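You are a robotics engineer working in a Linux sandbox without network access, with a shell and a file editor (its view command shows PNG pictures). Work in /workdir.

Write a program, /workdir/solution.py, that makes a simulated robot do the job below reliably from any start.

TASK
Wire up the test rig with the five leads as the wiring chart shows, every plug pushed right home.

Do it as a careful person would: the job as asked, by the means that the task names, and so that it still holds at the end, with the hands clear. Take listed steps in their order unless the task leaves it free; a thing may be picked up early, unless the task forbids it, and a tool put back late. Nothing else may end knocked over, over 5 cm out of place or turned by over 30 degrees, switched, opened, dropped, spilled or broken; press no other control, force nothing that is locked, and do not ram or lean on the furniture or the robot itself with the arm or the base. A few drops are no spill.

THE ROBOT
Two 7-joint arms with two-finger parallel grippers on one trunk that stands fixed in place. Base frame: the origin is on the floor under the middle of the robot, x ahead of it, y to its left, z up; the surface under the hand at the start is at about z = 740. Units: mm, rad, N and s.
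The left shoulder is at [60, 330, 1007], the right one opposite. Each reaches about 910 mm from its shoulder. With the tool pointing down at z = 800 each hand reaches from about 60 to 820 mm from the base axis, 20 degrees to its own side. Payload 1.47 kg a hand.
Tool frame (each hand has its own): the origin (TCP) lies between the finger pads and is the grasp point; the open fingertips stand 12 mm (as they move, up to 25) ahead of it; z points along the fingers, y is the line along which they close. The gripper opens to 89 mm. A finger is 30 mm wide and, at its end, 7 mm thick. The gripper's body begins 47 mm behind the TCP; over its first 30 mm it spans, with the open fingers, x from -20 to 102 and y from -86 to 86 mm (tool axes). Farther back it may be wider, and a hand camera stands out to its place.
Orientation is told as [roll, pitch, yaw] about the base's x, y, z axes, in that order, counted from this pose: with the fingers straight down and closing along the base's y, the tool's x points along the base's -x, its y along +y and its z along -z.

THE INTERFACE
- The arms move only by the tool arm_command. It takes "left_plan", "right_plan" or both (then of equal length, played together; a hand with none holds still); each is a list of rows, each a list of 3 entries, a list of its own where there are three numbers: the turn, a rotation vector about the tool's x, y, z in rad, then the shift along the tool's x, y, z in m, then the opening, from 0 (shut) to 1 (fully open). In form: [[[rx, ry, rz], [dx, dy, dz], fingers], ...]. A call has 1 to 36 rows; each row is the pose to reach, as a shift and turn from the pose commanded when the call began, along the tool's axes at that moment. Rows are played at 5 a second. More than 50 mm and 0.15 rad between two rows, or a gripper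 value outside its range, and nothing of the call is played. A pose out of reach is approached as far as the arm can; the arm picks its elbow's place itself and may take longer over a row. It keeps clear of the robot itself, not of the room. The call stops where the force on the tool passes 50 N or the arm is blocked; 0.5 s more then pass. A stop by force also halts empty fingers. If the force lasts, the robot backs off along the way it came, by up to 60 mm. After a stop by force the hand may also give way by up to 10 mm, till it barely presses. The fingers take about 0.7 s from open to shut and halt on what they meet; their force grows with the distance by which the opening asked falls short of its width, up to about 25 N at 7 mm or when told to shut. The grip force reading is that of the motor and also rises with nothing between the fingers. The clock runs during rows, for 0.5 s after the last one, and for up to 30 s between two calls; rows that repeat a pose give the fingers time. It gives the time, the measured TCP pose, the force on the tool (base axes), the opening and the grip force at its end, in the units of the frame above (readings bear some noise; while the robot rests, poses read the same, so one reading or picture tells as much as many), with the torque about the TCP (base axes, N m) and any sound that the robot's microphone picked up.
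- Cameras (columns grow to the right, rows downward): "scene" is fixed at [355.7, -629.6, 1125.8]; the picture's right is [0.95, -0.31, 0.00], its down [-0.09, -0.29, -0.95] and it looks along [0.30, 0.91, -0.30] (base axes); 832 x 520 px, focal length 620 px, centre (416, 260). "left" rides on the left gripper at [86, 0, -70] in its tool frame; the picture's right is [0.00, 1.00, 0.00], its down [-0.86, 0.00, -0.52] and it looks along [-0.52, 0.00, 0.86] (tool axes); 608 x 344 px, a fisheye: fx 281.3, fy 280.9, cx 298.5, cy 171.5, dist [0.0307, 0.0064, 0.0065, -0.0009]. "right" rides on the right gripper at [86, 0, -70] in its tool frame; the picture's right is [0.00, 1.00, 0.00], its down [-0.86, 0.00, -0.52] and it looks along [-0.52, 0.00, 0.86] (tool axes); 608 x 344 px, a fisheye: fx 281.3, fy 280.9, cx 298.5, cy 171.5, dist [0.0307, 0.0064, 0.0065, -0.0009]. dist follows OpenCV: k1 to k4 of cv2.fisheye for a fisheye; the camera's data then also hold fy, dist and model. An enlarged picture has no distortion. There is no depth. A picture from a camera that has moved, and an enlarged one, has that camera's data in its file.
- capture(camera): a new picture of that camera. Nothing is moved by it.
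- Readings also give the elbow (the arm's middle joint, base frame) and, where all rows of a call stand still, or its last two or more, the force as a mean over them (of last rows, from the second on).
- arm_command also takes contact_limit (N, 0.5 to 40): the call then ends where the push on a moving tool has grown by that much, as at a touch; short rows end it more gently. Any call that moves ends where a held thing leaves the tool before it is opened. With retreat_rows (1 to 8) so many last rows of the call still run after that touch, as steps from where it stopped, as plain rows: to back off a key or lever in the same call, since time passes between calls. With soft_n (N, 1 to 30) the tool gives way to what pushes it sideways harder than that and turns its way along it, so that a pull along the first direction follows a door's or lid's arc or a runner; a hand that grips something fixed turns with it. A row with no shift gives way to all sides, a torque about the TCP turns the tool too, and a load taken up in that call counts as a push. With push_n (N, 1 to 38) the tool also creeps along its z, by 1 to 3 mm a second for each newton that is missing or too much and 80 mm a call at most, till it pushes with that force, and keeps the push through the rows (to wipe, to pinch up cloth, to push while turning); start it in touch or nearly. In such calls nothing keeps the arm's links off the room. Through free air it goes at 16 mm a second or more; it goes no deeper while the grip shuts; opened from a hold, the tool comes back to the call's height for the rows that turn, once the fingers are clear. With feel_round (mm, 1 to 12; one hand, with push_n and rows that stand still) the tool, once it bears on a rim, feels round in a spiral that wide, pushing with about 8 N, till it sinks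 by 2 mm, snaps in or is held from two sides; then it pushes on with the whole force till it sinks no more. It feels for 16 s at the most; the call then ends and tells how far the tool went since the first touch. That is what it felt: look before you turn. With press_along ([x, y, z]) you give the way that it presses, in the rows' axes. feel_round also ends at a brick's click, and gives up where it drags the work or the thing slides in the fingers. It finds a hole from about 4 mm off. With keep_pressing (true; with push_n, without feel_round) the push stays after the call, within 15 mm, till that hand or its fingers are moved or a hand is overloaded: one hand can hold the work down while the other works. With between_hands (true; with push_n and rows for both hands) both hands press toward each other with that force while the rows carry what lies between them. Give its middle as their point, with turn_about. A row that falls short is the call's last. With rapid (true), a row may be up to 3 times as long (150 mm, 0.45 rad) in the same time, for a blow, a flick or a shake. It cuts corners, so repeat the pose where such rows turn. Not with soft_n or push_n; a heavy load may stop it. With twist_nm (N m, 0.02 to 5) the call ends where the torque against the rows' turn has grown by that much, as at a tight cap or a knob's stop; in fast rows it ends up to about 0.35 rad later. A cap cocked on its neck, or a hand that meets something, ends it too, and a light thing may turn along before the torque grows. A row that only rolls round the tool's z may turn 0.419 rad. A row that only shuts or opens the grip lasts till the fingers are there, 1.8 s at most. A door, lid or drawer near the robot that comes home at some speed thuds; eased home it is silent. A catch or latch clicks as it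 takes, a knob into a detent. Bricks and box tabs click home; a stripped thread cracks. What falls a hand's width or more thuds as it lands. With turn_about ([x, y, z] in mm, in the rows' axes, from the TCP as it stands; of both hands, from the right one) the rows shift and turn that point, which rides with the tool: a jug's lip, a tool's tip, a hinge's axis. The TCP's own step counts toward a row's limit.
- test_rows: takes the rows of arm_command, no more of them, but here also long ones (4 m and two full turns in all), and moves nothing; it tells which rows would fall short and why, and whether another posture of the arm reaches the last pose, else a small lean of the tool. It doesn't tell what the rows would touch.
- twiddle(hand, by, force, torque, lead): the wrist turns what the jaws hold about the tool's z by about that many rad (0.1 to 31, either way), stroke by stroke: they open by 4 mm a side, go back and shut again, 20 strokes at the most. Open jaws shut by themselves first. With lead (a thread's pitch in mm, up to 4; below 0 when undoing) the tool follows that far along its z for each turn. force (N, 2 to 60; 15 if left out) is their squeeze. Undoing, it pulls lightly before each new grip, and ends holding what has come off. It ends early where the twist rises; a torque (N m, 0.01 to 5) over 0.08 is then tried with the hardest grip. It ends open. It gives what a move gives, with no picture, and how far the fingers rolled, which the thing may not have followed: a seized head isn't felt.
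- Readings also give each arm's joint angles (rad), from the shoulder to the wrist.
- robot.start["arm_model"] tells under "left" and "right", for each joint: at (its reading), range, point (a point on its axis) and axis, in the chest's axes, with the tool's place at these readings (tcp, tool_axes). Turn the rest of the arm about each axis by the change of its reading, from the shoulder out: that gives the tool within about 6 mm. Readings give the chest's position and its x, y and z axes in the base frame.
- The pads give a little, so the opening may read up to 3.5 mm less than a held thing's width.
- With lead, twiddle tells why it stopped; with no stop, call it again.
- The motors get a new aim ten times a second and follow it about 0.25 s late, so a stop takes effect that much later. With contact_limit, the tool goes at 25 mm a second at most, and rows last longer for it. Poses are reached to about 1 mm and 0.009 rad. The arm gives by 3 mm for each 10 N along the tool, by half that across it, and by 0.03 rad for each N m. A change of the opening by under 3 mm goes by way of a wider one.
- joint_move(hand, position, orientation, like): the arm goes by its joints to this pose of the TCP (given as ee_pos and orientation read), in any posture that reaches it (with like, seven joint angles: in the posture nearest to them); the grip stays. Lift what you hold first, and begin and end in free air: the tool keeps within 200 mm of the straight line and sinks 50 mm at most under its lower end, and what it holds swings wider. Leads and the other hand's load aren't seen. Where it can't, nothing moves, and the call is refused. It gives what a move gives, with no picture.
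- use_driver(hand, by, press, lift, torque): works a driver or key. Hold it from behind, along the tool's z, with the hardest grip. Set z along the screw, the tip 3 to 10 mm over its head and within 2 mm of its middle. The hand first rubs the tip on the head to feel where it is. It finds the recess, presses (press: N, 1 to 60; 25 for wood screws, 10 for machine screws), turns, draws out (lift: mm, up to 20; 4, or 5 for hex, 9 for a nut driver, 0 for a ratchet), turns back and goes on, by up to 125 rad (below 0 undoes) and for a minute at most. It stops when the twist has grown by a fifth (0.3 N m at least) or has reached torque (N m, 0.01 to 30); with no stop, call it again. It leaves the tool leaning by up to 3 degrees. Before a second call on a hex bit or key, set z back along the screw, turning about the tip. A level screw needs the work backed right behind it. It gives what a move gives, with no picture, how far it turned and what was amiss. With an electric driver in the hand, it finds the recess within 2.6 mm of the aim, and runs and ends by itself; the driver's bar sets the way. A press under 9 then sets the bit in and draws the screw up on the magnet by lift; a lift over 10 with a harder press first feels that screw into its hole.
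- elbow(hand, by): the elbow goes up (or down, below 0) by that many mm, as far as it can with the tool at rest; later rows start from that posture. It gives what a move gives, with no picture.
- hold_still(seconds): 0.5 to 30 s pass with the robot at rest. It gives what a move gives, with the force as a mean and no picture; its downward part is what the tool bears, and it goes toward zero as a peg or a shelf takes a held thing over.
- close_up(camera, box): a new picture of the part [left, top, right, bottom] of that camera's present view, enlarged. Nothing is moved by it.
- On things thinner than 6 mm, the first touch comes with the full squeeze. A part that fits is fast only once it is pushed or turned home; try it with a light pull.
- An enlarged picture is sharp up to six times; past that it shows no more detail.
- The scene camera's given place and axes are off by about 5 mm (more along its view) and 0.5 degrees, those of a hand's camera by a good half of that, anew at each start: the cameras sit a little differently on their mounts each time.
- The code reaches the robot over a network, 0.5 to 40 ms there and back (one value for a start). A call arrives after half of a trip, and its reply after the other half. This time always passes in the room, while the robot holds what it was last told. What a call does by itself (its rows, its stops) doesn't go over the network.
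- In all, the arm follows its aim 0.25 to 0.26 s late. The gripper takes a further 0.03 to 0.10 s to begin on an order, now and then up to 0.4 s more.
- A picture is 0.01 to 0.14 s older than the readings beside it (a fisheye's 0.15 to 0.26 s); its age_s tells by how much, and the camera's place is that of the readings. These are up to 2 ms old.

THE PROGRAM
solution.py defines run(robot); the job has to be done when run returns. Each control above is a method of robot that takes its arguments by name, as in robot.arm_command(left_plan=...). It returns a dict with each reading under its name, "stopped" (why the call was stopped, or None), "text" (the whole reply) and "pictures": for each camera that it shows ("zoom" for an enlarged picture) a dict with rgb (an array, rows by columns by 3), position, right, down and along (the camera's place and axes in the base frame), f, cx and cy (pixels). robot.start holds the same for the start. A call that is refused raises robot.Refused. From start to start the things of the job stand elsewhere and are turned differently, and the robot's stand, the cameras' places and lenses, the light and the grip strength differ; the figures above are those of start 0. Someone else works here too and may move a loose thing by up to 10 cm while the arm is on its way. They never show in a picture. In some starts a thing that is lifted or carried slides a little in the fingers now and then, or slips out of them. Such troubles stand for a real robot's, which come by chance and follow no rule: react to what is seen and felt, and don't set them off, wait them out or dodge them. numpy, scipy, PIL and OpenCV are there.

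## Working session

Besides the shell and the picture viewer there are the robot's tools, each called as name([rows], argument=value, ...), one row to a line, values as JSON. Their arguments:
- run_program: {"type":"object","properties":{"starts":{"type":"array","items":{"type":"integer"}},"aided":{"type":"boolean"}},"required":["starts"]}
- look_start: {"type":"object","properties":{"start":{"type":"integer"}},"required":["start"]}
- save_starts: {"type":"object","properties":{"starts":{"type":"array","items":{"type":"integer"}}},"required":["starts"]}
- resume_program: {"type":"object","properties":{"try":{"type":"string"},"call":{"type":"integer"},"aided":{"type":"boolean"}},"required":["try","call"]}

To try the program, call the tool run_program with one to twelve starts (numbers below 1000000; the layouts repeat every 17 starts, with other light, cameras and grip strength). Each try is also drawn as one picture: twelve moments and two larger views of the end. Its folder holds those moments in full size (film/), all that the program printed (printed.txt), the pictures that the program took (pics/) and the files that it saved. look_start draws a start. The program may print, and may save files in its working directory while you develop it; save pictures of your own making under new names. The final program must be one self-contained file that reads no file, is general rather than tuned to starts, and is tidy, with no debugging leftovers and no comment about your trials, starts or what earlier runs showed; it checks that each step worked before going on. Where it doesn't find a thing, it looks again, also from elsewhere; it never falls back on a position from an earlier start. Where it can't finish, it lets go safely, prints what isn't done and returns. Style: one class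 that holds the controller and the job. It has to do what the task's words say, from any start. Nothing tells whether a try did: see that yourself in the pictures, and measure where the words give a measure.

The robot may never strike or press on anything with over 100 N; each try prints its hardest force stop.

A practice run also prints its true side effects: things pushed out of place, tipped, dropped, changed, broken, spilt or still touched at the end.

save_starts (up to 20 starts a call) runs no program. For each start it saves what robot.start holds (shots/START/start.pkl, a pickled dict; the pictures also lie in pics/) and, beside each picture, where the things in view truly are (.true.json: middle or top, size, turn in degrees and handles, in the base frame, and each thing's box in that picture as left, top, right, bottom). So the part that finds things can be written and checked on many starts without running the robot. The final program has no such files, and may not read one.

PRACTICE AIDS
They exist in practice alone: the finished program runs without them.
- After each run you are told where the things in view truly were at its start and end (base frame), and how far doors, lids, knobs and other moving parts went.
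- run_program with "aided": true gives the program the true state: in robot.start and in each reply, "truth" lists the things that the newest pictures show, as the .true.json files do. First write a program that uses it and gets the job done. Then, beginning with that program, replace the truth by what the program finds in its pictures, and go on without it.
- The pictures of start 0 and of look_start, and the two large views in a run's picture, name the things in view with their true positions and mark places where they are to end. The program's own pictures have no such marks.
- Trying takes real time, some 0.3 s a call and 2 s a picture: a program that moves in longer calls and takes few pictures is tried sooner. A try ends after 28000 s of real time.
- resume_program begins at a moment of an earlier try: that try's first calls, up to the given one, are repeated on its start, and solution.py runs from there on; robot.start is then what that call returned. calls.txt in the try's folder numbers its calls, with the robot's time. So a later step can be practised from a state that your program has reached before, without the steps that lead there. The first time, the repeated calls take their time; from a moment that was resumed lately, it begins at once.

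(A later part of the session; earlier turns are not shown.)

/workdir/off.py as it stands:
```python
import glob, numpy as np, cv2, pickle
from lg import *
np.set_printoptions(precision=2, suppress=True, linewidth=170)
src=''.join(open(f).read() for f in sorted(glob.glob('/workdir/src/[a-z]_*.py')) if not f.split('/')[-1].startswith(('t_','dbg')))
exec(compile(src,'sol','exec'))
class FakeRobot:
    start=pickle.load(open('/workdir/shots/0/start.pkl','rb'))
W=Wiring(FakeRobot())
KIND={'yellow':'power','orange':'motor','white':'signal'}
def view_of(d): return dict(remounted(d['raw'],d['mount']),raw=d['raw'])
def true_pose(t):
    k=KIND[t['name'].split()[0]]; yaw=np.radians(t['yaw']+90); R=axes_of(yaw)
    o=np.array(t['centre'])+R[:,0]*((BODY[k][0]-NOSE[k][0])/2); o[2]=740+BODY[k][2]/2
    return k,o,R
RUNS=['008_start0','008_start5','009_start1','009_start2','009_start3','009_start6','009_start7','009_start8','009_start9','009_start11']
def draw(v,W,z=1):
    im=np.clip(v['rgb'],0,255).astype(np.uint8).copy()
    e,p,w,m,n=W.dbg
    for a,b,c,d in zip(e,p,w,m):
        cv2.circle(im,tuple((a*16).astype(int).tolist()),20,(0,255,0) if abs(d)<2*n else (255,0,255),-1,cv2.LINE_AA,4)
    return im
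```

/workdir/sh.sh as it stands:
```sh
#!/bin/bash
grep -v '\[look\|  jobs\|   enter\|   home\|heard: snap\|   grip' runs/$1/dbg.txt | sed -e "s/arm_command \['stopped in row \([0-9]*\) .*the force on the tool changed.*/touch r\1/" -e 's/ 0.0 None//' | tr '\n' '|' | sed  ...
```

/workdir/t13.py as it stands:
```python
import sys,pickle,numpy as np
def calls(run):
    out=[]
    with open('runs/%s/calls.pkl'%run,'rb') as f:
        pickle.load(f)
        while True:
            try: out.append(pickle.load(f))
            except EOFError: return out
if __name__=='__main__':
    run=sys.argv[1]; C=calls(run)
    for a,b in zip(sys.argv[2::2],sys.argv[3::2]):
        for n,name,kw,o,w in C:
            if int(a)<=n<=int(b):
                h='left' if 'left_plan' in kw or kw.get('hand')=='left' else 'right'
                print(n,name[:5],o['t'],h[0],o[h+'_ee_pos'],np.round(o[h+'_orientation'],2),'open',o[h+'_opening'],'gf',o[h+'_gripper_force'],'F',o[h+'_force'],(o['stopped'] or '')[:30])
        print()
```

run_program(starts=[91,108,125,16,109,110,111,112,113,114,115,116], aided=true)

```text
start 91: the program ran to its end; ended at 836 s after 426 calls; force stops 0; side effects: none; picture: runs/026_start91/film.png
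truly, at the start (base frame, mm): red power lead middle [368.0, 340.0, 744.0]; yellow power plug middle [435.0, 406.0, 746.0], turned -65.0 degrees; yellow power plug middle [459.0, 353.0, 747.0], turned -60.0 degrees; red power lead middle [351.0, -4.0, 743.0]; yellow power plug middle [431.0, 45.0, 746.0], turned -78.0 degrees; yellow power plug middle [444.0, -18.0, 746.0], turned -78.0 degrees; black motor lead middle [359.0, 285.0, 745.0]; orange motor plug middle [456.0, 289.0, 746.0], turned -104.0 degrees; orange motor plug middle [424.0, 226.0, 746.0], turned -109.0 degrees; blue signal lead middle [425.0, 241.0, 743.0]; white signal plug middle [509.0, 277.0, 746.0], turned -88.0 degrees; white signal plug middle [512.0, 213.0, 746.0], turned -88.0 degrees; blue signal lead middle [388.0, -113.0, 743.0]; white signal plug middle [466.0, -65.0, 746.0], turned -79.0 degrees; white signal plug middle [478.0, -128.0, 746.0], turned -79.0 degrees; propeller duct middle [480.0, -303.0, 753.0], turned -90.0 degrees
truly, at the end (base frame, mm): red power lead middle [458.0, 359.0, 764.0]; yellow power plug middle [544.0, 411.0, 774.0], turned -90.0 degrees; yellow power plug middle [544.0, 307.0, 774.0], turned -90.0 degrees; red power lead middle [457.0, 234.0, 760.0]; yellow power plug middle [544.0, 265.0, 774.0], turned -90.0 degrees; yellow power plug middle [543.0, 203.0, 774.0], turned -90.0 degrees; black motor lead middle [459.0, 109.0, 763.0]; orange motor plug middle [542.0, 161.0, 774.0], turned -90.0 degrees; orange motor plug middle [541.0, 57.0, 774.0], turned -90.0 degrees; blue signal lead middle [457.0, -120.0, 763.0]; white signal plug middle [542.0, -89.0, 774.0], turned -90.0 degrees; white signal plug middle [541.0, -151.0, 774.0], turned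 -90.0 degrees; blue signal lead middle [460.0, 57.0, 765.0]; white signal plug middle [542.0, 119.0, 774.0], turned -90.0 degrees; white signal plug middle [542.0, -5.0, 774.0], turned -90.0 degrees; drone camera middle [365.0, -460.0, 751.0], turned 180.0 degrees
wired 10 looks 82

start 108: the program ran to its end; ended at 799 s after 420 calls; force stops 0; side effects: none; picture: runs/026_start108/film.png
truly, at the start (base frame, mm): red power lead middle [368.0, 340.0, 744.0]; yellow power plug middle [435.0, 406.0, 746.0], turned -65.0 degrees; yellow power plug middle [459.0, 353.0, 747.0], turned -60.0 degrees; red power lead middle [351.0, -4.0, 743.0]; yellow power plug middle [431.0, 45.0, 746.0], turned -78.0 degrees; yellow power plug middle [444.0, -18.0, 746.0], turned -78.0 degrees; black motor lead middle [359.0, 285.0, 745.0]; orange motor plug middle [456.0, 289.0, 746.0], turned -104.0 degrees; orange motor plug middle [424.0, 226.0, 746.0], turned -109.0 degrees; blue signal lead middle [425.0, 241.0, 743.0]; white signal plug middle [509.0, 277.0, 746.0], turned -88.0 degrees; white signal plug middle [512.0, 213.0, 746.0], turned -88.0 degrees; blue signal lead middle [388.0, -113.0, 743.0]; white signal plug middle [466.0, -65.0, 746.0], turned -79.0 degrees; white signal plug middle [478.0, -128.0, 746.0], turned -79.0 degrees; propeller duct middle [480.0, -303.0, 753.0], turned -90.0 degrees
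truly, at the end (base frame, mm): red power lead middle [460.0, 358.0, 760.0]; yellow power plug middle [544.0, 411.0, 774.0], turned -90.0 degrees; yellow power plug middle [544.0, 307.0, 774.0], turned -90.0 degrees; red power lead middle [457.0, 234.0, 761.0]; yellow power plug middle [544.0, 265.0, 774.0], turned -90.0 degrees; yellow power plug middle [544.0, 203.0, 774.0], turned -90.0 degrees; black motor lead middle [459.0, 109.0, 763.0]; orange motor plug middle [542.0, 161.0, 774.0], turned -90.0 degrees; orange motor plug middle [542.0, 57.0, 774.0], turned -90.0 degrees; blue signal lead middle [457.0, -120.0, 763.0]; white signal plug middle [541.0, -89.0, 774.0], turned -90.0 degrees; white signal plug middle [541.0, -151.0, 774.0], turned -90.0 degrees; blue signal lead middle [460.0, 57.0, 765.0]; white signal plug middle [542.0, 119.0, 774.0], turned -90.0 degrees; white signal plug middle [542.0, -5.0, 774.0], turned -90.0 degrees; drone camera middle [365.0, -460.0, 751.0], turned 180.0 degrees
wired 10 looks 81

start 125: the program ran to its end; ended at 871 s after 442 calls; force stops 0; side effects: none; picture: runs/026_start125/film.png
truly, at the start (base frame, mm): red power lead middle [368.0, 340.0, 744.0]; yellow power plug middle [435.0, 406.0, 746.0], turned -65.0 degrees; yellow power plug middle [459.0, 353.0, 747.0], turned -60.0 degrees; red power lead middle [351.0, -4.0, 743.0]; yellow power plug middle [431.0, 45.0, 746.0], turned -78.0 degrees; yellow power plug middle [444.0, -18.0, 746.0], turned -78.0 degrees; black motor lead middle [359.0, 285.0, 745.0]; orange motor plug middle [456.0, 289.0, 746.0], turned -104.0 degrees; orange motor plug middle [424.0, 226.0, 746.0], turned -109.0 degrees; blue signal lead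 middle [425.0, 241.0, 743.0]; white signal plug middle [509.0, 277.0, 746.0], turned -88.0 degrees; white signal plug middle [512.0, 213.0, 746.0], turned -88.0 degrees; blue signal lead middle [388.0, -113.0, 743.0]; white signal plug middle [466.0, -65.0, 746.0], turned -79.0 degrees; white signal plug middle [478.0, -128.0, 746.0], turned -79.0 degrees; propeller duct middle [480.0, -303.0, 753.0], turned -90.0 degrees
truly, at the end (base frame, mm): red power lead middle [458.0, 360.0, 772.0]; yellow power plug middle [544.0, 307.0, 774.0], turned 90.0 degrees; yellow power plug middle [544.0, 411.0, 774.0], turned 90.0 degrees; red power lead middle [457.0, 234.0, 761.0]; yellow power plug middle [544.0, 265.0, 774.0], turned -90.0 degrees; yellow power plug middle [544.0, 203.0, 774.0], turned -90.0 degrees; black motor lead middle [459.0, 109.0, 762.0]; orange motor plug middle [542.0, 161.0, 774.0], turned -90.0 degrees; orange motor plug middle [542.0, 57.0, 774.0], turned -90.0 degrees; blue signal lead middle [460.0, 57.0, 765.0]; white signal plug middle [542.0, 119.0, 774.0], turned -90.0 degrees; white signal plug middle [541.0, -5.0, 774.0], turned -90.0 degrees; blue signal lead middle [456.0, -120.0, 765.0]; white signal plug middle [542.0, -89.0, 774.0], turned -90.0 degrees; white signal plug middle [541.0, -151.0, 774.0], turned -90.0 degrees; drone camera middle [365.0, -460.0, 751.0], turned 180.0 degrees
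wired 10 looks 84

start 16: the program ran to its end; ended at 977 s after 527 calls; force stops 0; side effects: none; picture: runs/026_start16/film.png
truly, at the start (base frame, mm): red power lead middle [445.0, 391.0, 743.0]; yellow power plug middle [539.0, 399.0, 746.0], turned -105.0 degrees; yellow power plug middle [522.0, 337.0, 746.0], turned -105.0 degrees; red power lead middle [399.0, 69.0, 743.0]; yellow power plug middle [476.0, 123.0, 747.0], turned -75.0 degrees; yellow power plug middle [492.0, 60.0, 747.0], turned -74.0 degrees; black motor lead middle [437.0, 240.0, 743.0]; orange motor plug middle [520.0, 280.0, 746.0], turned -84.0 degrees; orange motor plug middle [526.0, 217.0, 746.0], turned -84.0 degrees; blue signal lead middle [462.0, 133.0, 743.0]; white signal plug middle [541.0, 172.0, 746.0], turned -92.0 degrees; white signal plug middle [539.0, 108.0, 746.0], turned -92.0 degrees; blue signal lead middle [441.0, 10.0, 744.0]; white signal plug middle [532.0, 2.0, 746.0], turned -116.0 degrees; white signal plug middle [505.0, -56.0, 746.0], turned -115.0 degrees; flight controller middle [468.0, -310.0, 744.0], turned 0.0 degrees
truly, at the end (base frame, mm): red power lead middle [558.0, 359.0, 765.0]; yellow power plug middle [644.0, 411.0, 774.0], turned -90.0 degrees; yellow power plug middle [644.0, 307.0, 774.0], turned -90.0 degrees; red power lead middle [558.0, 233.0, 759.0]; yellow power plug middle [644.0, 265.0, 774.0], turned -90.0 degrees; yellow power plug middle [644.0, 203.0, 774.0], turned -90.0 degrees; black motor lead middle [558.0, 109.0, 767.0]; orange motor plug middle [642.0, 161.0, 774.0], turned -90.0 degrees; orange motor plug middle [641.0, 57.0, 774.0], turned -90.0 degrees; blue signal lead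 middle [566.0, 48.0, 766.0]; white signal plug middle [642.0, 119.0, 774.0], turned -90.0 degrees; white signal plug middle [641.0, -5.0, 774.0], turned -90.0 degrees; blue signal lead middle [556.0, -119.0, 769.0]; white signal plug middle [641.0, -89.0, 775.0], turned -90.0 degrees; white signal plug middle [641.0, -151.0, 774.0], turned -90.0 degrees; drone camera middle [465.0, -460.0, 751.0], turned 180.0 degrees
wired 10 looks 102

start 109: the program ran to its end; ended at 892 s after 479 calls; force stops 0; side effects: none; picture: runs/026_start109/film.png
truly, at the start (base frame, mm): red power lead middle [461.0, 331.0, 743.0]; yellow power plug middle [526.0, 398.0, 746.0], turned -62.0 degrees; yellow power plug middle [556.0, 341.0, 746.0], turned -62.0 degrees; red power lead middle [395.0, 43.0, 743.0]; yellow power plug middle [488.0, 42.0, 746.0], turned -110.0 degrees; yellow power plug middle [466.0, -18.0, 746.0], turned -110.0 degrees; black motor lead middle [378.0, 232.0, 743.0]; orange motor plug middle [455.0, 282.0, 746.0], turned -77.0 degrees; orange motor plug middle [469.0, 220.0, 746.0], turned -77.0 degrees; blue signal lead middle [475.0, 211.0, 743.0]; white signal plug middle [565.0, 227.0, 746.0], turned -101.0 degrees; white signal plug middle [553.0, 164.0, 746.0], turned -101.0 degrees; blue signal lead middle [451.0, -61.0, 743.0]; white signal plug middle [540.0, -42.0, 746.0], turned -98.0 degrees; white signal plug middle [531.0, -106.0, 746.0], turned -98.0 degrees; flight controller middle [418.0, -310.0, 744.0], turned 0.0 degrees
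truly, at the end (base frame, mm): red power lead middle [508.0, 362.0, 764.0]; yellow power plug middle [593.0, 411.0, 774.0], turned -90.0 degrees; yellow power plug middle [594.0, 307.0, 774.0], turned -90.0 degrees; red power lead middle [507.0, 234.0, 761.0]; yellow power plug middle [594.0, 265.0, 774.0], turned -90.0 degrees; yellow power plug middle [594.0, 203.0, 774.0], turned -90.0 degrees; black motor lead middle [509.0, 109.0, 762.0]; orange motor plug middle [591.0, 161.0, 774.0], turned -89.0 degrees; orange motor plug middle [592.0, 57.0, 774.0], turned -90.0 degrees; blue signal lead middle [510.0, 57.0, 765.0]; white signal plug middle [592.0, 119.0, 774.0], turned -90.0 degrees; white signal plug middle [591.0, -5.0, 774.0], turned -90.0 degrees; blue signal lead middle [506.0, -120.0, 764.0]; white signal plug middle [591.0, -89.0, 774.0], turned -90.0 degrees; white signal plug middle [591.0, -151.0, 774.0], turned -90.0 degrees; drone camera middle [415.0, -460.0, 751.0], turned 180.0 degrees
wired 10 looks 92

start 110: the program ran to its end; ended at 838 s after 438 calls; force stops 0; side effects: none; picture: runs/026_start110/film.png
truly, at the start (base frame, mm): red power lead middle [570.0, 465.0, 743.0]; yellow power plug middle [662.0, 451.0, 746.0], turned -119.0 degrees; yellow power plug middle [632.0, 395.0, 746.0], turned -119.0 degrees; red power lead middle [495.0, 67.0, 743.0]; yellow power plug middle [587.0, 50.0, 746.0], turned -121.0 degrees; yellow power plug middle [554.0, -5.0, 746.0], turned -121.0 degrees; black motor lead middle [495.0, 288.0, 743.0]; orange motor plug middle [586.0, 302.0, 746.0], turned -102.0 degrees; orange motor plug middle [572.0, 239.0, 746.0], turned -102.0 degrees; blue signal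 lead middle [560.0, 202.0, 743.0]; white signal plug middle [654.0, 218.0, 746.0], turned -108.0 degrees; white signal plug middle [634.0, 157.0, 746.0], turned -108.0 degrees; blue signal lead middle [491.0, -85.0, 743.0]; white signal plug middle [581.0, -106.0, 746.0], turned -124.0 degrees; white signal plug middle [545.0, -159.0, 746.0], turned -124.0 degrees; flight controller middle [518.0, -310.0, 744.0], turned 0.0 degrees
truly, at the end (base frame, mm): red power lead middle [608.0, 359.0, 764.0]; yellow power plug middle [694.0, 411.0, 774.0], turned -90.0 degrees; yellow power plug middle [693.0, 307.0, 774.0], turned -90.0 degrees; red power lead middle [607.0, 234.0, 761.0]; yellow power plug middle [693.0, 265.0, 774.0], turned -90.0 degrees; yellow power plug middle [694.0, 203.0, 774.0], turned -90.0 degrees; black motor lead middle [608.0, 109.0, 765.0]; orange motor plug middle [691.0, 161.0, 774.0], turned -90.0 degrees; orange motor plug middle [691.0, 57.0, 774.0], turned -90.0 degrees; blue signal lead middle [611.0, 50.0, 763.0]; white signal plug middle [692.0, 119.0, 774.0], turned -90.0 degrees; white signal plug middle [692.0, -5.0, 774.0], turned -90.0 degrees; blue signal lead middle [606.0, -120.0, 764.0]; white signal plug middle [691.0, -89.0, 774.0], turned -90.0 degrees; white signal plug middle [691.0, -151.0, 774.0], turned -90.0 degrees; drone camera middle [515.0, -460.0, 751.0], turned -180.0 degrees
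wired 10 looks 85

start 111: the program ran to its end; ended at 781 s after 418 calls; force stops 0; side effects: none; picture: runs/026_start111/film.png
truly, at the start (base frame, mm): red power lead middle [460.0, 438.0, 743.0]; yellow power plug middle [553.0, 431.0, 746.0], turned -114.0 degrees; yellow power plug middle [527.0, 372.0, 746.0], turned -114.0 degrees; red power lead middle [454.0, 4.0, 743.0]; yellow power plug middle [545.0, 27.0, 746.0], turned -96.0 degrees; yellow power plug middle [539.0, -37.0, 746.0], turned -96.0 degrees; black motor lead middle [406.0, 194.0, 745.0]; orange motor plug middle [497.0, 189.0, 746.0], turned -111.0 degrees; orange motor plug middle [474.0, 135.0, 746.0], turned -111.0 degrees; blue signal lead middle [451.0, 151.0, 743.0]; white signal plug middle [541.0, 137.0, 746.0], turned -119.0 degrees; white signal plug middle [510.0, 81.0, 746.0], turned -119.0 degrees; blue signal lead middle [501.0, -83.0, 743.0]; white signal plug middle [592.0, -90.0, 746.0], turned -115.0 degrees; white signal plug middle [565.0, -148.0, 746.0], turned -115.0 degrees; propeller duct middle [580.0, -303.0, 753.0], turned -90.0 degrees
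truly, at the end (base frame, mm): red power lead middle [559.0, 359.0, 760.0]; yellow power plug middle [643.0, 411.0, 774.0], turned -90.0 degrees; yellow power plug middle [643.0, 307.0, 774.0], turned -90.0 degrees; red power lead middle [557.0, 233.0, 759.0]; yellow power plug middle [643.0, 265.0, 774.0], turned -90.0 degrees; yellow power plug middle [643.0, 203.0, 774.0], turned -90.0 degrees; black motor lead middle [558.0, 109.0, 765.0]; orange motor plug middle [641.0, 161.0, 774.0], turned -90.0 degrees; orange motor plug middle [641.0, 57.0, 774.0], turned -90.0 degrees; blue signal lead middle [560.0, 57.0, 764.0]; white signal plug middle [642.0, 119.0, 774.0], turned -90.0 degrees; white signal plug middle [641.0, -5.0, 774.0], turned -90.0 degrees; blue signal lead middle [556.0, -120.0, 765.0]; white signal plug middle [641.0, -89.0, 774.0], turned -90.0 degrees; white signal plug middle [642.0, -151.0, 774.0], turned -90.0 degrees; drone camera middle [465.0, -460.0, 751.0], turned -180.0 degrees
wired 10 looks 79

start 112: the program ran to its end; ended at 685 s after 375 calls; force stops 0; side effects: none; picture: runs/026_start112/film.png
truly, at the start (base frame, mm): red power lead middle [501.0, 438.0, 743.0]; yellow power plug middle [595.0, 438.0, 746.0], turned -110.0 degrees; yellow power plug middle [573.0, 378.0, 746.0], turned -110.0 degrees; red power lead middle [462.0, 78.0, 743.0]; yellow power plug middle [555.0, 78.0, 746.0], turned -110.0 degrees; yellow power plug middle [534.0, 18.0, 746.0], turned -110.0 degrees; black motor lead middle [464.0, 254.0, 743.0]; orange motor plug middle [536.0, 311.0, 746.0], turned -72.0 degrees; orange motor plug middle [555.0, 250.0, 746.0], turned -72.0 degrees; blue signal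 lead middle [497.0, 179.0, 743.0]; white signal plug middle [588.0, 196.0, 746.0], turned -100.0 degrees; white signal plug middle [577.0, 133.0, 746.0], turned -100.0 degrees; blue signal lead middle [393.0, 24.0, 743.0]; white signal plug middle [479.0, 56.0, 746.0], turned -90.0 degrees; white signal plug middle [478.0, -8.0, 746.0], turned -90.0 degrees; flight controller middle [468.0, -260.0, 744.0], turned 0.0 degrees
truly, at the end (base frame, mm): red power lead middle [558.0, 409.0, 764.0]; yellow power plug middle [644.0, 461.0, 774.0], turned -90.0 degrees; yellow power plug middle [644.0, 357.0, 774.0], turned -90.0 degrees; red power lead middle [557.0, 284.0, 761.0]; yellow power plug middle [644.0, 315.0, 774.0], turned -90.0 degrees; yellow power plug middle [644.0, 253.0, 774.0], turned -90.0 degrees; black motor lead middle [558.0, 159.0, 766.0]; orange motor plug middle [642.0, 211.0, 774.0], turned -90.0 degrees; orange motor plug middle [642.0, 107.0, 774.0], turned -90.0 degrees; blue signal lead middle [560.0, 107.0, 764.0]; white signal plug middle [642.0, 169.0, 774.0], turned -90.0 degrees; white signal plug middle [642.0, 45.0, 774.0], turned -90.0 degrees; blue signal lead middle [556.0, -70.0, 764.0]; white signal plug middle [641.0, -39.0, 774.0], turned -90.0 degrees; white signal plug middle [642.0, -101.0, 774.0], turned -90.0 degrees; drone camera middle [465.0, -410.0, 751.0], turned 180.0 degrees
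wired 10 looks 77

start 113: the program ran to its end; ended at 2223 s after 1204 calls; force stops 0; side effects: none; picture: runs/026_start113/film.png
truly, at the start (base frame, mm): red power lead middle [505.0, 478.0, 743.0]; yellow power plug middle [599.0, 473.0, 746.0], turned -113.0 degrees; yellow power plug middle [574.0, 414.0, 746.0], turned -113.0 degrees; red power lead middle [500.0, 2.0, 743.0]; yellow power plug middle [563.0, 71.0, 746.0], turned -62.0 degrees; yellow power plug middle [592.0, 15.0, 746.0], turned -62.0 degrees; black motor lead middle [462.0, 241.0, 743.0]; orange motor plug middle [554.0, 242.0, 746.0], turned -110.0 degrees; orange motor plug middle [532.0, 182.0, 746.0], turned -110.0 degrees; blue signal lead middle [548.0, 160.0, 743.0]; white signal plug middle [633.0, 169.0, 746.0], turned -95.0 degrees; white signal plug middle [628.0, 105.0, 746.0], turned -94.0 degrees; blue signal lead middle [525.0, -80.0, 743.0]; white signal plug middle [617.0, -81.0, 746.0], turned -111.0 degrees; white signal plug middle [594.0, -141.0, 746.0], turned -111.0 degrees; flight controller middle [518.0, -260.0, 744.0], turned 0.0 degrees
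truly, at the end (base frame, mm): red power lead middle [608.0, 409.0, 764.0]; yellow power plug middle [694.0, 461.0, 774.0], turned -90.0 degrees; yellow power plug middle [694.0, 357.0, 774.0], turned -90.0 degrees; red power lead middle [607.0, 284.0, 761.0]; yellow power plug middle [694.0, 315.0, 774.0], turned -90.0 degrees; yellow power plug middle [694.0, 253.0, 774.0], turned -90.0 degrees; black motor lead middle [608.0, 159.0, 765.0]; orange motor plug middle [692.0, 211.0, 774.0], turned -90.0 degrees; orange motor plug middle [692.0, 107.0, 774.0], turned -90.0 degrees; blue signal lead middle [611.0, 116.0, 764.0]; white signal plug middle [692.0, 169.0, 774.0], turned -90.0 degrees; white signal plug middle [692.0, 45.0, 774.0], turned -90.0 degrees; blue signal lead middle [558.0, -70.0, 743.0]; white signal plug middle [646.0, -42.0, 746.0], turned -93.0 degrees; white signal plug middle [642.0, -103.0, 746.0], turned -89.0 degrees; drone camera middle [515.0, -410.0, 751.0], turned 180.0 degrees
wired 8 looks 216

start 114: the program ran to its end; ended at 873 s after 482 calls; force stops 0; side effects: none; picture: runs/026_start114/film.png
truly, at the start (base frame, mm): red power lead middle [367.0, 442.0, 743.0]; yellow power plug middle [459.0, 423.0, 746.0], turned -122.0 degrees; yellow power plug middle [425.0, 368.0, 746.0], turned -122.0 degrees; red power lead middle [387.0, 81.0, 743.0]; yellow power plug middle [481.0, 83.0, 746.0], turned -108.0 degrees; yellow power plug middle [460.0, 23.0, 746.0], turned -108.0 degrees; black motor lead middle [397.0, 318.0, 743.0]; orange motor plug middle [483.0, 358.0, 746.0], turned -93.0 degrees; orange motor plug middle [480.0, 295.0, 746.0], turned -93.0 degrees; blue signal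 lead middle [504.0, 92.0, 743.0]; white signal plug middle [567.0, 87.0, 746.0], turned -89.0 degrees; white signal plug middle [568.0, 23.0, 746.0], turned -89.0 degrees; blue signal lead middle [421.0, -10.0, 743.0]; white signal plug middle [509.0, -34.0, 746.0], turned -126.0 degrees; white signal plug middle [472.0, -86.0, 746.0], turned -125.0 degrees; flight controller middle [418.0, -260.0, 744.0], turned 0.0 degrees
truly, at the end (base frame, mm): red power lead middle [509.0, 409.0, 760.0]; yellow power plug middle [594.0, 461.0, 774.0], turned -90.0 degrees; yellow power plug middle [594.0, 357.0, 774.0], turned -90.0 degrees; red power lead middle [507.0, 285.0, 760.0]; yellow power plug middle [594.0, 315.0, 774.0], turned -90.0 degrees; yellow power plug middle [594.0, 253.0, 774.0], turned -90.0 degrees; black motor lead middle [510.0, 149.0, 765.0]; orange motor plug middle [592.0, 211.0, 774.0], turned -90.0 degrees; orange motor plug middle [592.0, 107.0, 774.0], turned -90.0 degrees; blue signal lead middle [521.0, 127.0, 759.0]; white signal plug middle [592.0, 169.0, 774.0], turned -90.0 degrees; white signal plug middle [592.0, 45.0, 774.0], turned -90.0 degrees; blue signal lead middle [506.0, -70.0, 764.0]; white signal plug middle [591.0, -39.0, 774.0], turned -90.0 degrees; white signal plug middle [591.0, -101.0, 774.0], turned -90.0 degrees; drone camera middle [415.0, -410.0, 751.0], turned 180.0 degrees
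wired 10 looks 93

start 115: the program ran to its end; ended at 804 s after 439 calls; force stops 0; side effects: none; picture: runs/026_start115/film.png
truly, at the start (base frame, mm): red power lead middle [462.0, 353.0, 743.0]; yellow power plug middle [543.0, 400.0, 746.0], turned -80.0 degrees; yellow power plug middle [554.0, 337.0, 746.0], turned -80.0 degrees; red power lead middle [493.0, -15.0, 743.0]; yellow power plug middle [577.0, 19.0, 746.0], turned -83.0 degrees; yellow power plug middle [585.0, -44.0, 746.0], turned -83.0 degrees; black motor lead middle [509.0, 281.0, 743.0]; orange motor plug middle [601.0, 287.0, 746.0], turned -107.0 degrees; orange motor plug middle [583.0, 226.0, 746.0], turned -107.0 degrees; blue signal lead middle [492.0, 147.0, 743.0]; white signal plug middle [584.0, 145.0, 746.0], turned -112.0 degrees; white signal plug middle [560.0, 85.0, 746.0], turned -112.0 degrees; blue signal lead middle [432.0, -124.0, 743.0]; white signal plug middle [495.0, -57.0, 746.0], turned -64.0 degrees; white signal plug middle [523.0, -115.0, 746.0], turned -63.0 degrees
truly, at the end (base frame, mm): red power lead middle [558.0, 359.0, 764.0]; yellow power plug middle [644.0, 411.0, 774.0], turned -90.0 degrees; yellow power plug middle [644.0, 307.0, 774.0], turned -90.0 degrees; red power lead middle [557.0, 242.0, 764.0]; yellow power plug middle [644.0, 265.0, 774.0], turned -90.0 degrees; yellow power plug middle [644.0, 203.0, 774.0], turned -90.0 degrees; black motor lead middle [558.0, 109.0, 766.0]; orange motor plug middle [641.0, 161.0, 774.0], turned -90.0 degrees; orange motor plug middle [641.0, 57.0, 774.0], turned -90.0 degrees; blue signal lead middle [560.0, 57.0, 764.0]; white signal plug middle [642.0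, 119.0, 774.0], turned -90.0 degrees; white signal plug middle [642.0, -5.0, 774.0], turned -90.0 degrees; blue signal lead middle [556.0, -120.0, 764.0]; white signal plug middle [641.0, -89.0, 774.0], turned -90.0 degrees; white signal plug middle [641.0, -151.0, 774.0], turned -90.0 degrees; drone camera middle [465.0, -460.0, 751.0], turned 180.0 degrees
wired 10 looks 85

start 116: the program ran to its end; ended at 1202 s after 622 calls; force stops 0; side effects: none; picture: runs/026_start116/film.png
truly, at the start (base frame, mm): red power lead middle [357.0, 393.0, 743.0]; yellow power plug middle [439.0, 437.0, 746.0], turned -82.0 degrees; yellow power plug middle [448.0, 373.0, 746.0], turned -82.0 degrees; red power lead middle [363.0, 55.0, 743.0]; yellow power plug middle [451.0, 86.0, 746.0], turned -91.0 degrees; yellow power plug middle [450.0, 22.0, 746.0], turned -91.0 degrees; black motor lead middle [335.0, 317.0, 743.0]; orange motor plug middle [426.0, 302.0, 746.0], turned -120.0 degrees; orange motor plug middle [394.0, 246.0, 746.0], turned -120.0 degrees; blue signal lead middle [394.0, 285.0, 751.0]; white signal plug middle [483.0, 291.0, 746.0], turned -107.0 degrees; white signal plug middle [464.0, 230.0, 746.0], turned -107.0 degrees; blue signal lead middle [406.0, -126.0, 743.0]; white signal plug middle [482.0, -74.0, 746.0], turned -76.0 degrees; white signal plug middle [497.0, -137.0, 746.0], turned -76.0 degrees
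truly, at the end (base frame, mm): red power lead middle [458.0, 409.0, 764.0]; yellow power plug middle [544.0, 461.0, 774.0], turned -90.0 degrees; yellow power plug middle [544.0, 357.0, 774.0], turned -90.0 degrees; red power lead middle [457.0, 284.0, 761.0]; yellow power plug middle [544.0, 315.0, 774.0], turned -90.0 degrees; yellow power plug middle [544.0, 253.0, 774.0], turned -90.0 degrees; black motor lead middle [466.0, 160.0, 772.0]; orange motor plug middle [542.0, 211.0, 774.0], turned 90.0 degrees; orange motor plug middle [542.0, 107.0, 774.0], turned 90.0 degrees; blue signal lead middle [462.0, 108.0, 770.0]; white signal plug middle [542.0, 169.0, 774.0], turned -90.0 degrees; white signal plug middle [542.0, 45.0, 774.0], turned -90.0 degrees; blue signal lead middle [456.0, -70.0, 764.0]; white signal plug middle [542.0, -39.0, 774.0], turned -90.0 degrees; white signal plug middle [541.0, -101.0, 774.0], turned -90.0 degrees; drone camera middle [365.0, -410.0, 751.0], turned 180.0 degrees
wired 10 looks 119
```

```bash
cd /workdir; sed -i "s/| cut -c1/| sed -e 's\/| socket [^|]*\/\/g' -e 's\/\\\\( plan [0-9.]*\\\\)\\\\{2,\\\\}\\\\( plan\\\\)\/ ..\\\\2\/' | cut -c1/" sh.sh; cat sh.sh; ./sh.sh 026_start113 300 | tail -n +5 | head -20; echo; ./sh.sh 026_start116 330;  grep -c Trouble runs/026_*/dbg.txt
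```

```text
#!/bin/bash
grep -v '\[look\|  jobs\|   enter\|   home\|heard: snap\|   grip' runs/$1/dbg.txt | sed -e "s/arm_command \['stopped in row \([0-9]*\) .*the force on the tool changed.*/touch r\1/" -e 's/ 0.0 None//' | tr '\n' '|' | sed -e 's/|t /\nt /g' -e 's/  */ /g' | sed -e 's/| socket [^|]*//g' -e 's/\( plan [0-9.]*\)\{2,\}\( plan\)/ ..\2/' | cut -c1-${2:-260}
t 304.3 p(-26,-48,-1)(W) s(-85,-540,-20)(-108,-600,-20) p(-168,-350,1)(-163,-449,-14) s(-71,-291,-4)(-76,-355,-4) m(-62,-139,-6)(-79,-200,-6)| plan 4.6 MOVE left power [-26. -49.] -> 12 V None expect [ -13. -104.] |Trouble: the power plug left the fingers
t 354.6 p(-25,-55,-5)(W) p(-168,-350,1)(-163,-449,-14) s(-85,-540,-20)(-108,-600,-20) s(-70,-291,-4)(-76,-355,-4) m(-62,-139,-5)(-78,-200,-6)| plan 7.6 MOVE left power [-26. -55.] -> 12 V None expect [ -13. -104.] |Trouble: the power plug left the fingers
t 414.1 p(-26,-52,-3)(W) p(-168,-350,1)(-163,-449,-14) s(-86,-540,-20)(-109,-600,-20) s(-70,-291,-4)(-75,-355,-4) m(-62,-139,-6)(-78,-200,-6)| plan 10.6 MOVE left power [-27. -52.] -> 12 V None expect [ -13. -104.] 
t 457.1 p(-168,-350,1)(-163,-449,-14) s(-86,-540,-20)(-109,-600,-20) s(-70,-291,-4)(-75,-355,-4) m(-62,-139,-5)(-78,-200,-6)| plan 4.5 MOVE left signal [ -71. -292.] -> DATA 0.0 expect [ -40. -362.] 
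t 518.8 s(W)(-53,-368,-15) p(-168,-350,1)(-163,-449,-14) s(-85,-540,-20)(-108,-600,-20) m(-62,-139,-5)(-79,-200,-6)| plan 3.5 MOVE left signal [ -53. -369.] -> SPEED None expect [ -13. -292.] 
t 557.5 p(-168,-350,1)(-163,-449,-14) s(-85,-540,-20)(-108,-600,-20) m(-62,-139,-5)(-79,-200,-6)| plan 3.4 MOVE left motor [ -79. -201.] -> MOTOR IN None expect [ -80. -209.] 
t 624.7 m(-86,-209,54)(W) s(-86,-540,-20)(-108,-600,-20) p(-168,-350,1)(-163,-449,-14)| plan 3.2 MOVE left motor [ -87. -210.] -> MOTOR None expect [ -13. -354.] 
t 670.3 s(-85,-540,-20)(-108,-600,-20) p(-168,-350,1)(-163,-449,-14)| plan 2.5 MOVE left power [-168. -351.] -> FUSE OUT -16.0 expect [ -40. -200.] | > 689.7 330 touch r7
t 749.4 p(W)(-26,-197,5) s(-85,-540,-20)(-108,-600,-20)| plan 1.1 MOVE left power [ -27. -198.] -> POWER None expect [ -13. -146.] 
t 794.5 s(-85,-540,-20)(-108,-600,-20)| plan 1.1 MOVE right signal [ -86. -541.] -> AUX 2 0.0 expect [ -40. -570.] | > 852.5 418 touch r4|Trouble: the signal plug sits badly in the fingers
t 932.1 s(-53,-502,0)(-54,-574,-5)| plan 0.1 MOVE right signal [ -53. -502.] -> AUX 2 None expect [ -45. -585.] | > 961.6 484 touch r4|Trouble: the signal plug sits badly in the fingers
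t 1041.5 s(-57,-501,0)(-54,-574,-3)| plan 0.1 MOVE right signal [ -54. -575.] -> RADIO OUT None expect [ -47. -490.] | > 1070.7 550 touch r4|Trouble: the signal plug sits badly in the fingers
t 1146.9 s(-57,-501,1)(-54,-564,2)| plan 2.3 MOVE right signal [ -57. -501.] -> [ -65. -461.] None expect [ -62. -565.] | > 1169.0 611 touch r4
t 1187.6 s(-62,-463,2)(-54,-563,-11)| plan 0.2 MOVE right signal [ -62. -463.] -> AUX 2 None expect [ -45. -574.] | > 1224.1 638 touch r3|Trouble: the signal plug sits badly in the fingers
t 1304.7 s(-54,-502,-1)(-55,-564,0)| plan 2.5 MOVE right signal [ -56. -565.] -> [-120. -565.] None expect [-102. -503.] 
t 1344.7 s(-85,-504,-10)(-116,-568,-10)| plan 0.2 MOVE right signal [ -85. -505.] -> AUX 2 None expect [ -85. -595.] 
t 1402.6 s(W)(-87,-598,-45)| plan 0.8 MOVE right signal [ -88. -599.] -> RADIO OUT None expect [ -13. -500.] | > 1440.5 755 touch r4|Trouble: the signal plug sits badly in the fingers
t 1543.5 s(W)(-55,-569,-19)| plan 3.0 MOVE right signal [ -56. -569.] -> RADIO OUT None expect [ -13. -500.] | > 1580.7 833 touch r4|Trouble: the signal plug sits badly in the fingers
t 1681.4 s(W)(-53,-570,-18)| plan 6.0 MOVE right signal [ -54. -570.] -> RADIO OUT None expect [ -13. -500.] | > 1735.7 925 arm_command ['right hand out of reach, approached as far as the arm can: row 4 (row 4: the arm is stretc']| > 1738.7 927 touch r4|Trouble: the signal plug sits badly in the fin
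t 1845.9 s(W)(-68,-567,-23)| plan 8.0 MOVE right signal [ -13. -500.] -> AUX 2 0.0 expect [ -40. -570.] | > 1872.1 1002 arm_command ['heard: pop']| > 1896.6 1013 touch r4|Trouble: the signal plug sits badly in the fingers

t 94.7 s(-73,-537,13)(-57,-599,13) p(-118,-25,8)(-108,-89,8) p(-105,-375,-1)(-106,-439,-1) s(-71,-169,-17)(-90,-230,-17) m(-128,-157,-29)(-160,-212,-29)<s1.0| plan 8.2 MOVE left power [-106. -375.] -> [-170. -335.] None expect [-152. -439.] | > 113.6 61 touch r4
t 124.8 p(-171,-335,0)(-172,-412,-7) s(-72,-536,13)(-57,-599,13) p(-118,-25,8)(-108,-89,8) s(-71,-169,-17)(-90,-230,-17) m(-128,-157,-29)(-160,-212,-29)<s1.0| plan 5.8 MOVE left signal [ -91. -230.] -> SPEED None expect [ -86. -271.] 
t 177.2 s(-101,-307,51)(W) p(-171,-335,0)(-172,-412,-7) p(-118,-25,8)(-108,-88,8) s(-73,-536,13)(-57,-598,13) m(-144,-192,-51)(-160,-212,-29)| plan 15.3 MOVE left signal [-101. -308.] -> DATA None expect [ -13. -416.] 
t 227.0 p(-171,-335,0)(-172,-412,-7) p(-118,-25,8)(-108,-88,8) s(-72,-537,13)(-57,-599,13) m(-144,-192,-51)(-161,-212,-29)| plan 14.5 MOVE left motor [-161. -213.] -> MOTOR IN None expect [-114. -209.] | > 247.8 126 touch r6|Trouble: the fingers met something beside a motor plug
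t 277.3 p(-171,-335,0)(-173,-412,-7) p(-118,-25,8)(-108,-89,8) s(-73,-536,13)(-57,-598,13) m(-144,-192,-51)(-160,-212,-29)| plan 15.3 MOVE left power [-118. -25.] -> 12 V None expect [ -80. -113.] 
t 318.6 p(W)(-80,-97,-40) p(-171,-335,0)(-173,-412,-7) s(-73,-536,13)(-57,-598,13) m(-144,-192,-51)(-160,-212,-29)| plan 14.9 MOVE left power [-80. -97.] -> FUSE IN None expect [-13. 0.] 
t 351.5 p(-171,-335,0)(-173,-412,-7) s(-73,-536,13)(-57,-598,13) m(-144,-192,-51)(-160,-212,-29)| plan 14.6 MOVE left cable [-200. -120.] -> [-163. -189.] 0.0 expect [ -80. -252.] 0.30000000000000004| > 363.2 188 touch r7| > 382.9 196 touch r2
t 399.0 p(-171,-335,0)(-173,-412,-7) s(-73,-536,13)(-57,-598,13) m(-60,-138,22?)(-69,-181,10)| plan 5.4 MOVE left motor [ -69. -182.] -> MOTOR IN None expect [ -79. -209.] | > 409.5 208 touch r6|Trouble: the fingers met something beside a motor plug
t 436.4 p(-171,-335,0)(-173,-412,-7) s(-73,-537,13)(-57,-599,13) m(-50,-138,16?)(-69,-181,10)| plan 12.1 MOVE left motor [ -69. -181.] -> MOTOR IN 110.0 expect [-106. -240.] | > 456.8 228 touch r6|Trouble: the fingers met something beside a motor plug
t 484.2 p(-171,-335,0)(-173,-412,-7) s(-73,-536,13)(-57,-598,13) m(-46,-143,2?)(-69,-181,10)| plan 18.1 MOVE left cable [-182. -181.] -> [-208. -213.] 0.0 expect [ -80. -252.] 0.5| > 514.5 253 touch r2
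t 527.3 p(-171,-335,0)(-173,-412,-7) s(-73,-536,13)(-57,-598,13) m(-133,-141,35)(-98,-151,41)| plan 13.3 MOVE left cable [-195. -252.] -> [-208. -226.] 0.0 expect [ -80. -252.] 0.5| > 546.3 267 touch r7|Trouble: the fingers did not shut on the cable plug alone
t 576.6 p(-171,-335,0)(-173,-412,-7) s(-73,-536,13)(-57,-599,13) m(-132,-140,35)(-99,-151,42)| plan 15.7 MOVE left cable [-201. -200.] -> [-163. -189.] 0.0 expect [ -80. -252.] 0.30000000000000004| > 587.8 288 touch r7| > 608.0 296 touch r2
t 620.1 p(-171,-335,0)(-173,-412,-7) s(-73,-536,13)(-57,-599,13) m(-76,-189,-14)(-111,-114,70)| plan 16.2 MOVE left cable [-213. -186.] -> [-208. -226.] 0.0 expect [ -80. -252.] 0.5| > 639.7 310 touch r7|Trouble: the fingers did not shut on the cable plug alone
t 671.1 s(-72,-537,13)(-57,-599,13) p(-171,-335,0)(-172,-412,-7) m(-79,-189,-15)(-113,-114,70)| plan 7.6 MOVE left motor [ -79. -190.] -> [ -63. -140.] 0.0 expect [ -63. -210.] | > 713.5 341 touch r8
t 725.5 p(-171,-335,0)(-172,-412,-7) s(-72,-537,13)(-57,-599,13) m(-146,-66,103)(-63,-140,2)| plan 6.0 MOVE left motor [ -63. -141.] -> MOTOR IN None expect [-128. -209.] 
t 767.4 p(-171,-335,0)(-173,-412,-7) s(-73,-536,13)(-57,-598,14) m(-150,-261,128)(W)| plan 5.6 MOVE left motor [-150. -262.] -> MOTOR None expect [ -13. -354.] 
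t 819.1 p(-171,-335,0)(-173,-412,-7) s(-73,-536,13)(-57,-599,13)| plan 2.5 MOVE left power [-172. -335.] -> FUSE OUT -16.0 expect [ -40. -200.] 
t 888.1 p(W)(-56,-231,-23) s(-72,-536,13)(-57,-598,13)| plan 9.1 MOVE left power [ -13. -146.] -> FUSE OUT -16.0 expect [ -40. -200.] | > 900.3 440 arm_command ['heard: pop']
t 983.1 p(W)(-28,-193,8) s(-72,-536,13)(-57,-598,13)| plan 1.1 MOVE left power [ -28. -194.] -> POWER None expect [ -13. -146.] 
t 1019.4 s(-72,-536,13)(-57,-598,13)| plan 1.1 MOVE right signal [ -73. -537.] -> AUX 2 0.0 expect [ -40. -570.] 
t 1081.0 s(W)(-51,-574,-15)| plan 0.0 MOVE right signal [ -51. -574.] -> RADIO OUT None expect [ -13. -500.] |All five leads are wired and seen to be home.|
runs/026_start108/dbg.txt:0
runs/026_start109/dbg.txt:0
runs/026_start110/dbg.txt:0
runs/026_start111/dbg.txt:0
runs/026_start112/dbg.txt:0
runs/026_start113/dbg.txt:16
runs/026_start114/dbg.txt:0
runs/026_start115/dbg.txt:1
runs/026_start116/dbg.txt:5
runs/026_start125/dbg.txt:1
runs/026_start16/dbg.txt:4
runs/026_start91/dbg.txt:3
```

```bash
cd /workdir; awk '/^t 932/,/^t 1041/' runs/026_start113/dbg.txt | cut -c1-150 | sed -e 's/arm_command//' ; python t13.py 026_start113 482 506; awk '/^t 304/,/^t 414/' runs/026_start113/dbg.txt | cut -c1-150
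```

```text
t 932.1 s(-53,-502,0)(-54,-574,-5)
  plan 0.1 MOVE right signal [ -53. -502.] -> AUX 2 None expect [ -45. -585.] 
   [look 89 hover call 473 ]
   [look 90 see_grip call 480 ]
   grip signal [ 5.4   0.14 -0.76] [-0.76 22.16  0.2 ] 0.72
      > 961.6 484  ['stopped in row 4 (right hand): the force on the tool changed by as much as was asked; the ']
Trouble: the signal plug sits badly in the fingers
   [look 91 hover call 493 ]
   socket 12 V [-0.62 -0.29  0.05] 0.96
   [look 92 hover call 497 ]
   socket FUSE IN [-0.47 -0.05  0.05] 0.94
   [look 93 hover call 501 ]
   socket FUSE OUT [-0.24  0.25  0.09] 0.97
   [look 94 hover call 505 ]
   socket POWER [-0.11 -0.58  0.05] 0.89
   [look 95 hover call 509 ]
   socket MOTOR [-0.25 -0.65  0.1 ] 1.0
   [look 96 hover call 516 ]
   socket MOTOR IN [-0.14 -0.31  0.01] 1.0
   [look 97 hover call 520 ]
   socket DATA [ 0.18 -0.89  0.03] 0.97
   [look 98 hover call 524 ]
   socket SPEED [ 0.17 -0.49  0.02] 0.97
t 1041.5 s(-57,-501,0)(-54,-574,-3)
482 arm_c 958.5 r [628.0, -41.1, 831.2] [ 0.01 -0.26 -0.  ] open 16.2 gf 28.4 F [0.5, 0.1, -0.8] 
483 arm_c 959.8 r [628.3, -41.3, 791.5] [ 0.01 -0.26 -0.  ] open 16.2 gf 27.0 F [-0.5, -0.1, 0.3] 
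484 arm_c 961.6 r [627.9, -41.1, 768.5] [ 0.01 -0.26 -0.  ] open 16.2 gf 28.2 F [0.4, 0.3, 1.2] stopped in row 4 (right hand):
485 arm_c 963.0 r [627.9, -41.1, 768.4] [ 0.01 -0.26 -0.  ] open 25.9 gf 0.1 F [-1.2, 0.1, -0.5] 
486 arm_c 964.2 r [628.5, -41.1, 840.0] [ 0.01 -0.26 -0.  ] open 25.9 gf 0.0 F [0.0, -0.4, -0.3] 
487 arm_c 965.3 r [628.4, -40.7, 899.7] [ 0.01 -0.26 -0.  ] open 25.9 gf 0.0 F [-0.5, 0.5, 0.1] 
488 arm_c 967.8 r [450.6, -149.0, 1030.7] [ 0.01 -0.26 -0.  ] open 25.9 gf 0.0 F [0.0, 0.3, 0.5] 
489 joint 968.8 r [449.5, -149.7, 1029.5] [-0.  0.  0.] open 25.9 gf 0.1 F [0.6, 0.2, -0.1] 
490 arm_c 971.7 r [399.8, -399.4, 1080.4] [-0.  0.  0.] open 25.9 gf 0.1 F [-0.2, 0.0, -0.6] 
491 arm_c 974.5 l [679.6, 460.2, 906.3] [ 0.   -0.04 -0.  ] open 26.4 gf 0.1 F [0.2, 0.7, 0.4] 
492 arm_c 976.6 l [679.6, 459.8, 842.5] [-0.   -0.04 -0.  ] open 26.4 gf 0.0 F [-0.4, -0.5, 0.1] 
494 arm_c 977.6 l [678.9, 460.7, 871.2] [-0.   -0.04 -0.  ] open 26.4 gf 0.0 F [-0.3, -0.2, -0.3] 
495 arm_c 979.0 l [679.0, 356.1, 905.0] [-0.   -0.04 -0.  ] open 26.4 gf 0.0 F [-0.5, 0.3, -1.0] 
496 arm_c 981.1 l [678.7, 356.2, 842.4] [-0.   -0.04 -0.  ] open 26.4 gf 0.0 F [-0.3, -0.6, 0.5] 
498 arm_c 982.0 l [678.2, 356.3, 870.3] [-0.   -0.04 -0.  ] open 26.4 gf 0.1 F [-0.9, 0.4, 0.1] 
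499 arm_c 983.0 l [679.5, 314.9, 904.6] [-0.   -0.04 -0.  ] open 26.4 gf 0.0 F [0.4, 0.4, -1.3] 
500 arm_c 985.1 l [678.6, 315.6, 842.2] [-0.   -0.04 -0.  ] open 26.4 gf 0.1 F [0.1, 0.6, 0.5] 
502 arm_c 985.9 l [679.0, 314.1, 869.1] [-0.   -0.04 -0.  ] open 26.4 gf 0.0 F [0.9, 0.1, 0.8] 
503 arm_c 987.1 l [679.0, 252.8, 904.5] [-0.   -0.04 -0.  ] open 26.4 gf 0.0 F [-0.4, 0.7, -0.4] 
504 arm_c 989.2 l [680.0, 252.1, 841.7] [-0.   -0.04 -0.  ] open 26.4 gf 0.1 F [0.0, -0.3, -0.5] 
506 arm_c 990.1 l [678.4, 251.1, 868.5] [-0.   -0.04 -0.  ] open 26.4 gf 0.1 F [-0.3, 0.1, -0.7] 

t 304.3 p(-26,-48,-1)(W) s(-85,-540,-20)(-108,-600,-20) p(-168,-350,1)(-163,-449,-14) s(-71,-291,-4)(-76,-355,-4) m(-62,-139,-6)(-79,-200,-6)
  plan 4.6 MOVE left power [-26. -49.] -> 12 V None expect [ -13. -104.] 
   [look 29 hover call 140 ]
Trouble: the power plug left the fingers
   [look 30 hover call 153 ]
   socket FUSE IN [-0.14 -0.92  0.04] 0.9
t 354.6 p(-25,-55,-5)(W) p(-168,-350,1)(-163,-449,-14) s(-85,-540,-20)(-108,-600,-20) s(-70,-291,-4)(-76,-355,-4) m(-62,-139,-5)(-78,-200,-6)
  plan 7.6 MOVE left power [-26. -55.] -> 12 V None expect [ -13. -104.] 
   [look 34 hover call 167 ]
Trouble: the power plug left the fingers
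   [look 35 hover call 180 ]
   socket FUSE IN [0.04 0.1  0.07] 0.97
t 414.1 p(-26,-52,-3)(W) p(-168,-350,1)(-163,-449,-14) s(-86,-540,-20)(-109,-600,-20) s(-70,-291,-4)(-75,-355,-4) m(-62,-139,-6)(-78,-200,-6)
```

```bash
cd /workdir; grep -B1 "grip signal" runs/026_start113/dbg.txt | grep -v '^--' | paste - - | cut -c1-130; python t13.py 026_start113 141 146 168 173; python mo.py 026_start113 l89 l90 l29 l34
```

```text
   [look 44 see_grip call 228 ]	   grip signal [-0.72  0.22  0.78] [-0.05 -7.92 -0.08] 0.95
   [look 49 see_grip call 253 ]	   grip signal [0.15 0.12 0.26] [ 0.65 -0.02  0.16] 0.99
   [look 76 see_grip call 401 ]	   grip signal [0.53 0.12 0.01] [-0.15  0.33  0.13] 0.62
   [look 77 see_grip call 414 ]	   grip signal [1.23 0.   1.2 ] [-0.1  23.95  0.02] 0.65
   [look 90 see_grip call 480 ]	   grip signal [ 5.4   0.14 -0.76] [-0.76 22.16  0.2 ] 0.72
   [look 103 see_grip call 546 ]	   grip signal [ 2.32 -0.06  0.49] [ 0.33 23.68 -0.11] 0.75
   [look 118 see_grip call 634 ]	   grip signal [3.96 0.06 0.89] [ 0.23 20.87 -0.1 ] 0.76
   [look 133 see_grip call 722 ]	   grip signal [-0.08  0.13  0.02] [-0.41 -1.9   0.35] 0.59
   [look 137 see_grip call 751 ]	   grip signal [10.11  0.12  6.12] [  0.57 -30.16   0.52] 0.72
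   [look 151 see_grip call 829 ]	   grip signal [10.4   0.11  6.27] [  0.43 -27.76  -0.15] 0.69
   [look 165 see_grip call 907 ]	   grip signal [ 3.36  0.03 -0.4 ] [ 0.19 21.17 -0.08] 0.72
   [look 166 see_grip call 915 ]	   grip signal [8.94 0.03 2.09] [  0.47 -36.21   0.39] 0.7
   [look 167 see_grip call 923 ]	   grip signal [11.43 -0.24  6.75] [  0.43 -37.56   0.27] 0.63
   [look 181 see_grip call 1009 ]	   grip signal [10.2   0.16  6.4 ] [ -0.1  -26.83  -0.19] 0.74
   [look 196 see_grip call 1097 ]	   grip signal [10.4   0.06  5.93] [  0.05 -33.99  -0.37] 0.7
   [look 209 see_grip call 1163 ]	   grip signal [5.42 0.2  0.18] [-0.33 22.07  0.06] 0.69
141 arm_c 315.9 l [665.0, 413.1, 809.0] [ 0.   -0.04 -0.03] open 26.9 gf 0.1 F [0.5, -0.3, -0.2] 
142 arm_c 318.3 l [665.4, 413.4, 767.0] [ 0.   -0.04 -0.03] open 26.9 gf 0.0 F [-0.6, -0.8, 0.4] 
143 arm_c 319.6 l [665.4, 413.3, 767.0] [ 0.   -0.04 -0.03] open 17.1 gf 27.4 F [-0.6, -0.2, 0.0] 
144 arm_c 320.9 l [666.6, 413.0, 836.6] [ 0.   -0.04 -0.03] open 0.0 gf 22.5 F [0.0, 0.4, 0.4] 
145 arm_c 322.3 l [666.8, 413.0, 836.6] [ 0.   -0.04 -0.02] open 10.0 gf 0.0 F [1.0, -0.7, 0.4] 
146 arm_c 323.0 l [666.8, 413.1, 839.7] [ 0.   -0.04 -0.02] open 10.0 gf 0.0 F [-0.9, -0.5, 0.0] 

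168 arm_c 374.9 l [665.7, 406.2, 808.7] [-0.   -0.04 -0.1 ] open 26.9 gf 0.1 F [0.3, -0.5, -0.9] 
169 arm_c 377.3 l [666.2, 406.5, 766.6] [-0.   -0.04 -0.1 ] open 26.9 gf 0.0 F [-1.0, 0.0, -0.4] 
170 arm_c 378.6 l [666.2, 406.5, 766.7] [-0.   -0.04 -0.1 ] open 16.9 gf 27.9 F [0.8, -0.9, 0.0] 
171 arm_c 379.9 l [667.5, 406.5, 836.4] [-0.   -0.04 -0.1 ] open 0.0 gf 22.1 F [-0.2, -1.7, -0.3] 
172 arm_c 381.2 l [667.7, 406.4, 836.5] [-0.   -0.04 -0.1 ] open 10.0 gf 0.0 F [0.4, 0.9, -0.7] 
173 arm_c 381.9 l [667.3, 406.5, 840.3] [-0.   -0.04 -0.1 ] open 10.0 gf 0.1 F [-0.1, 0.7, 0.5] 
```

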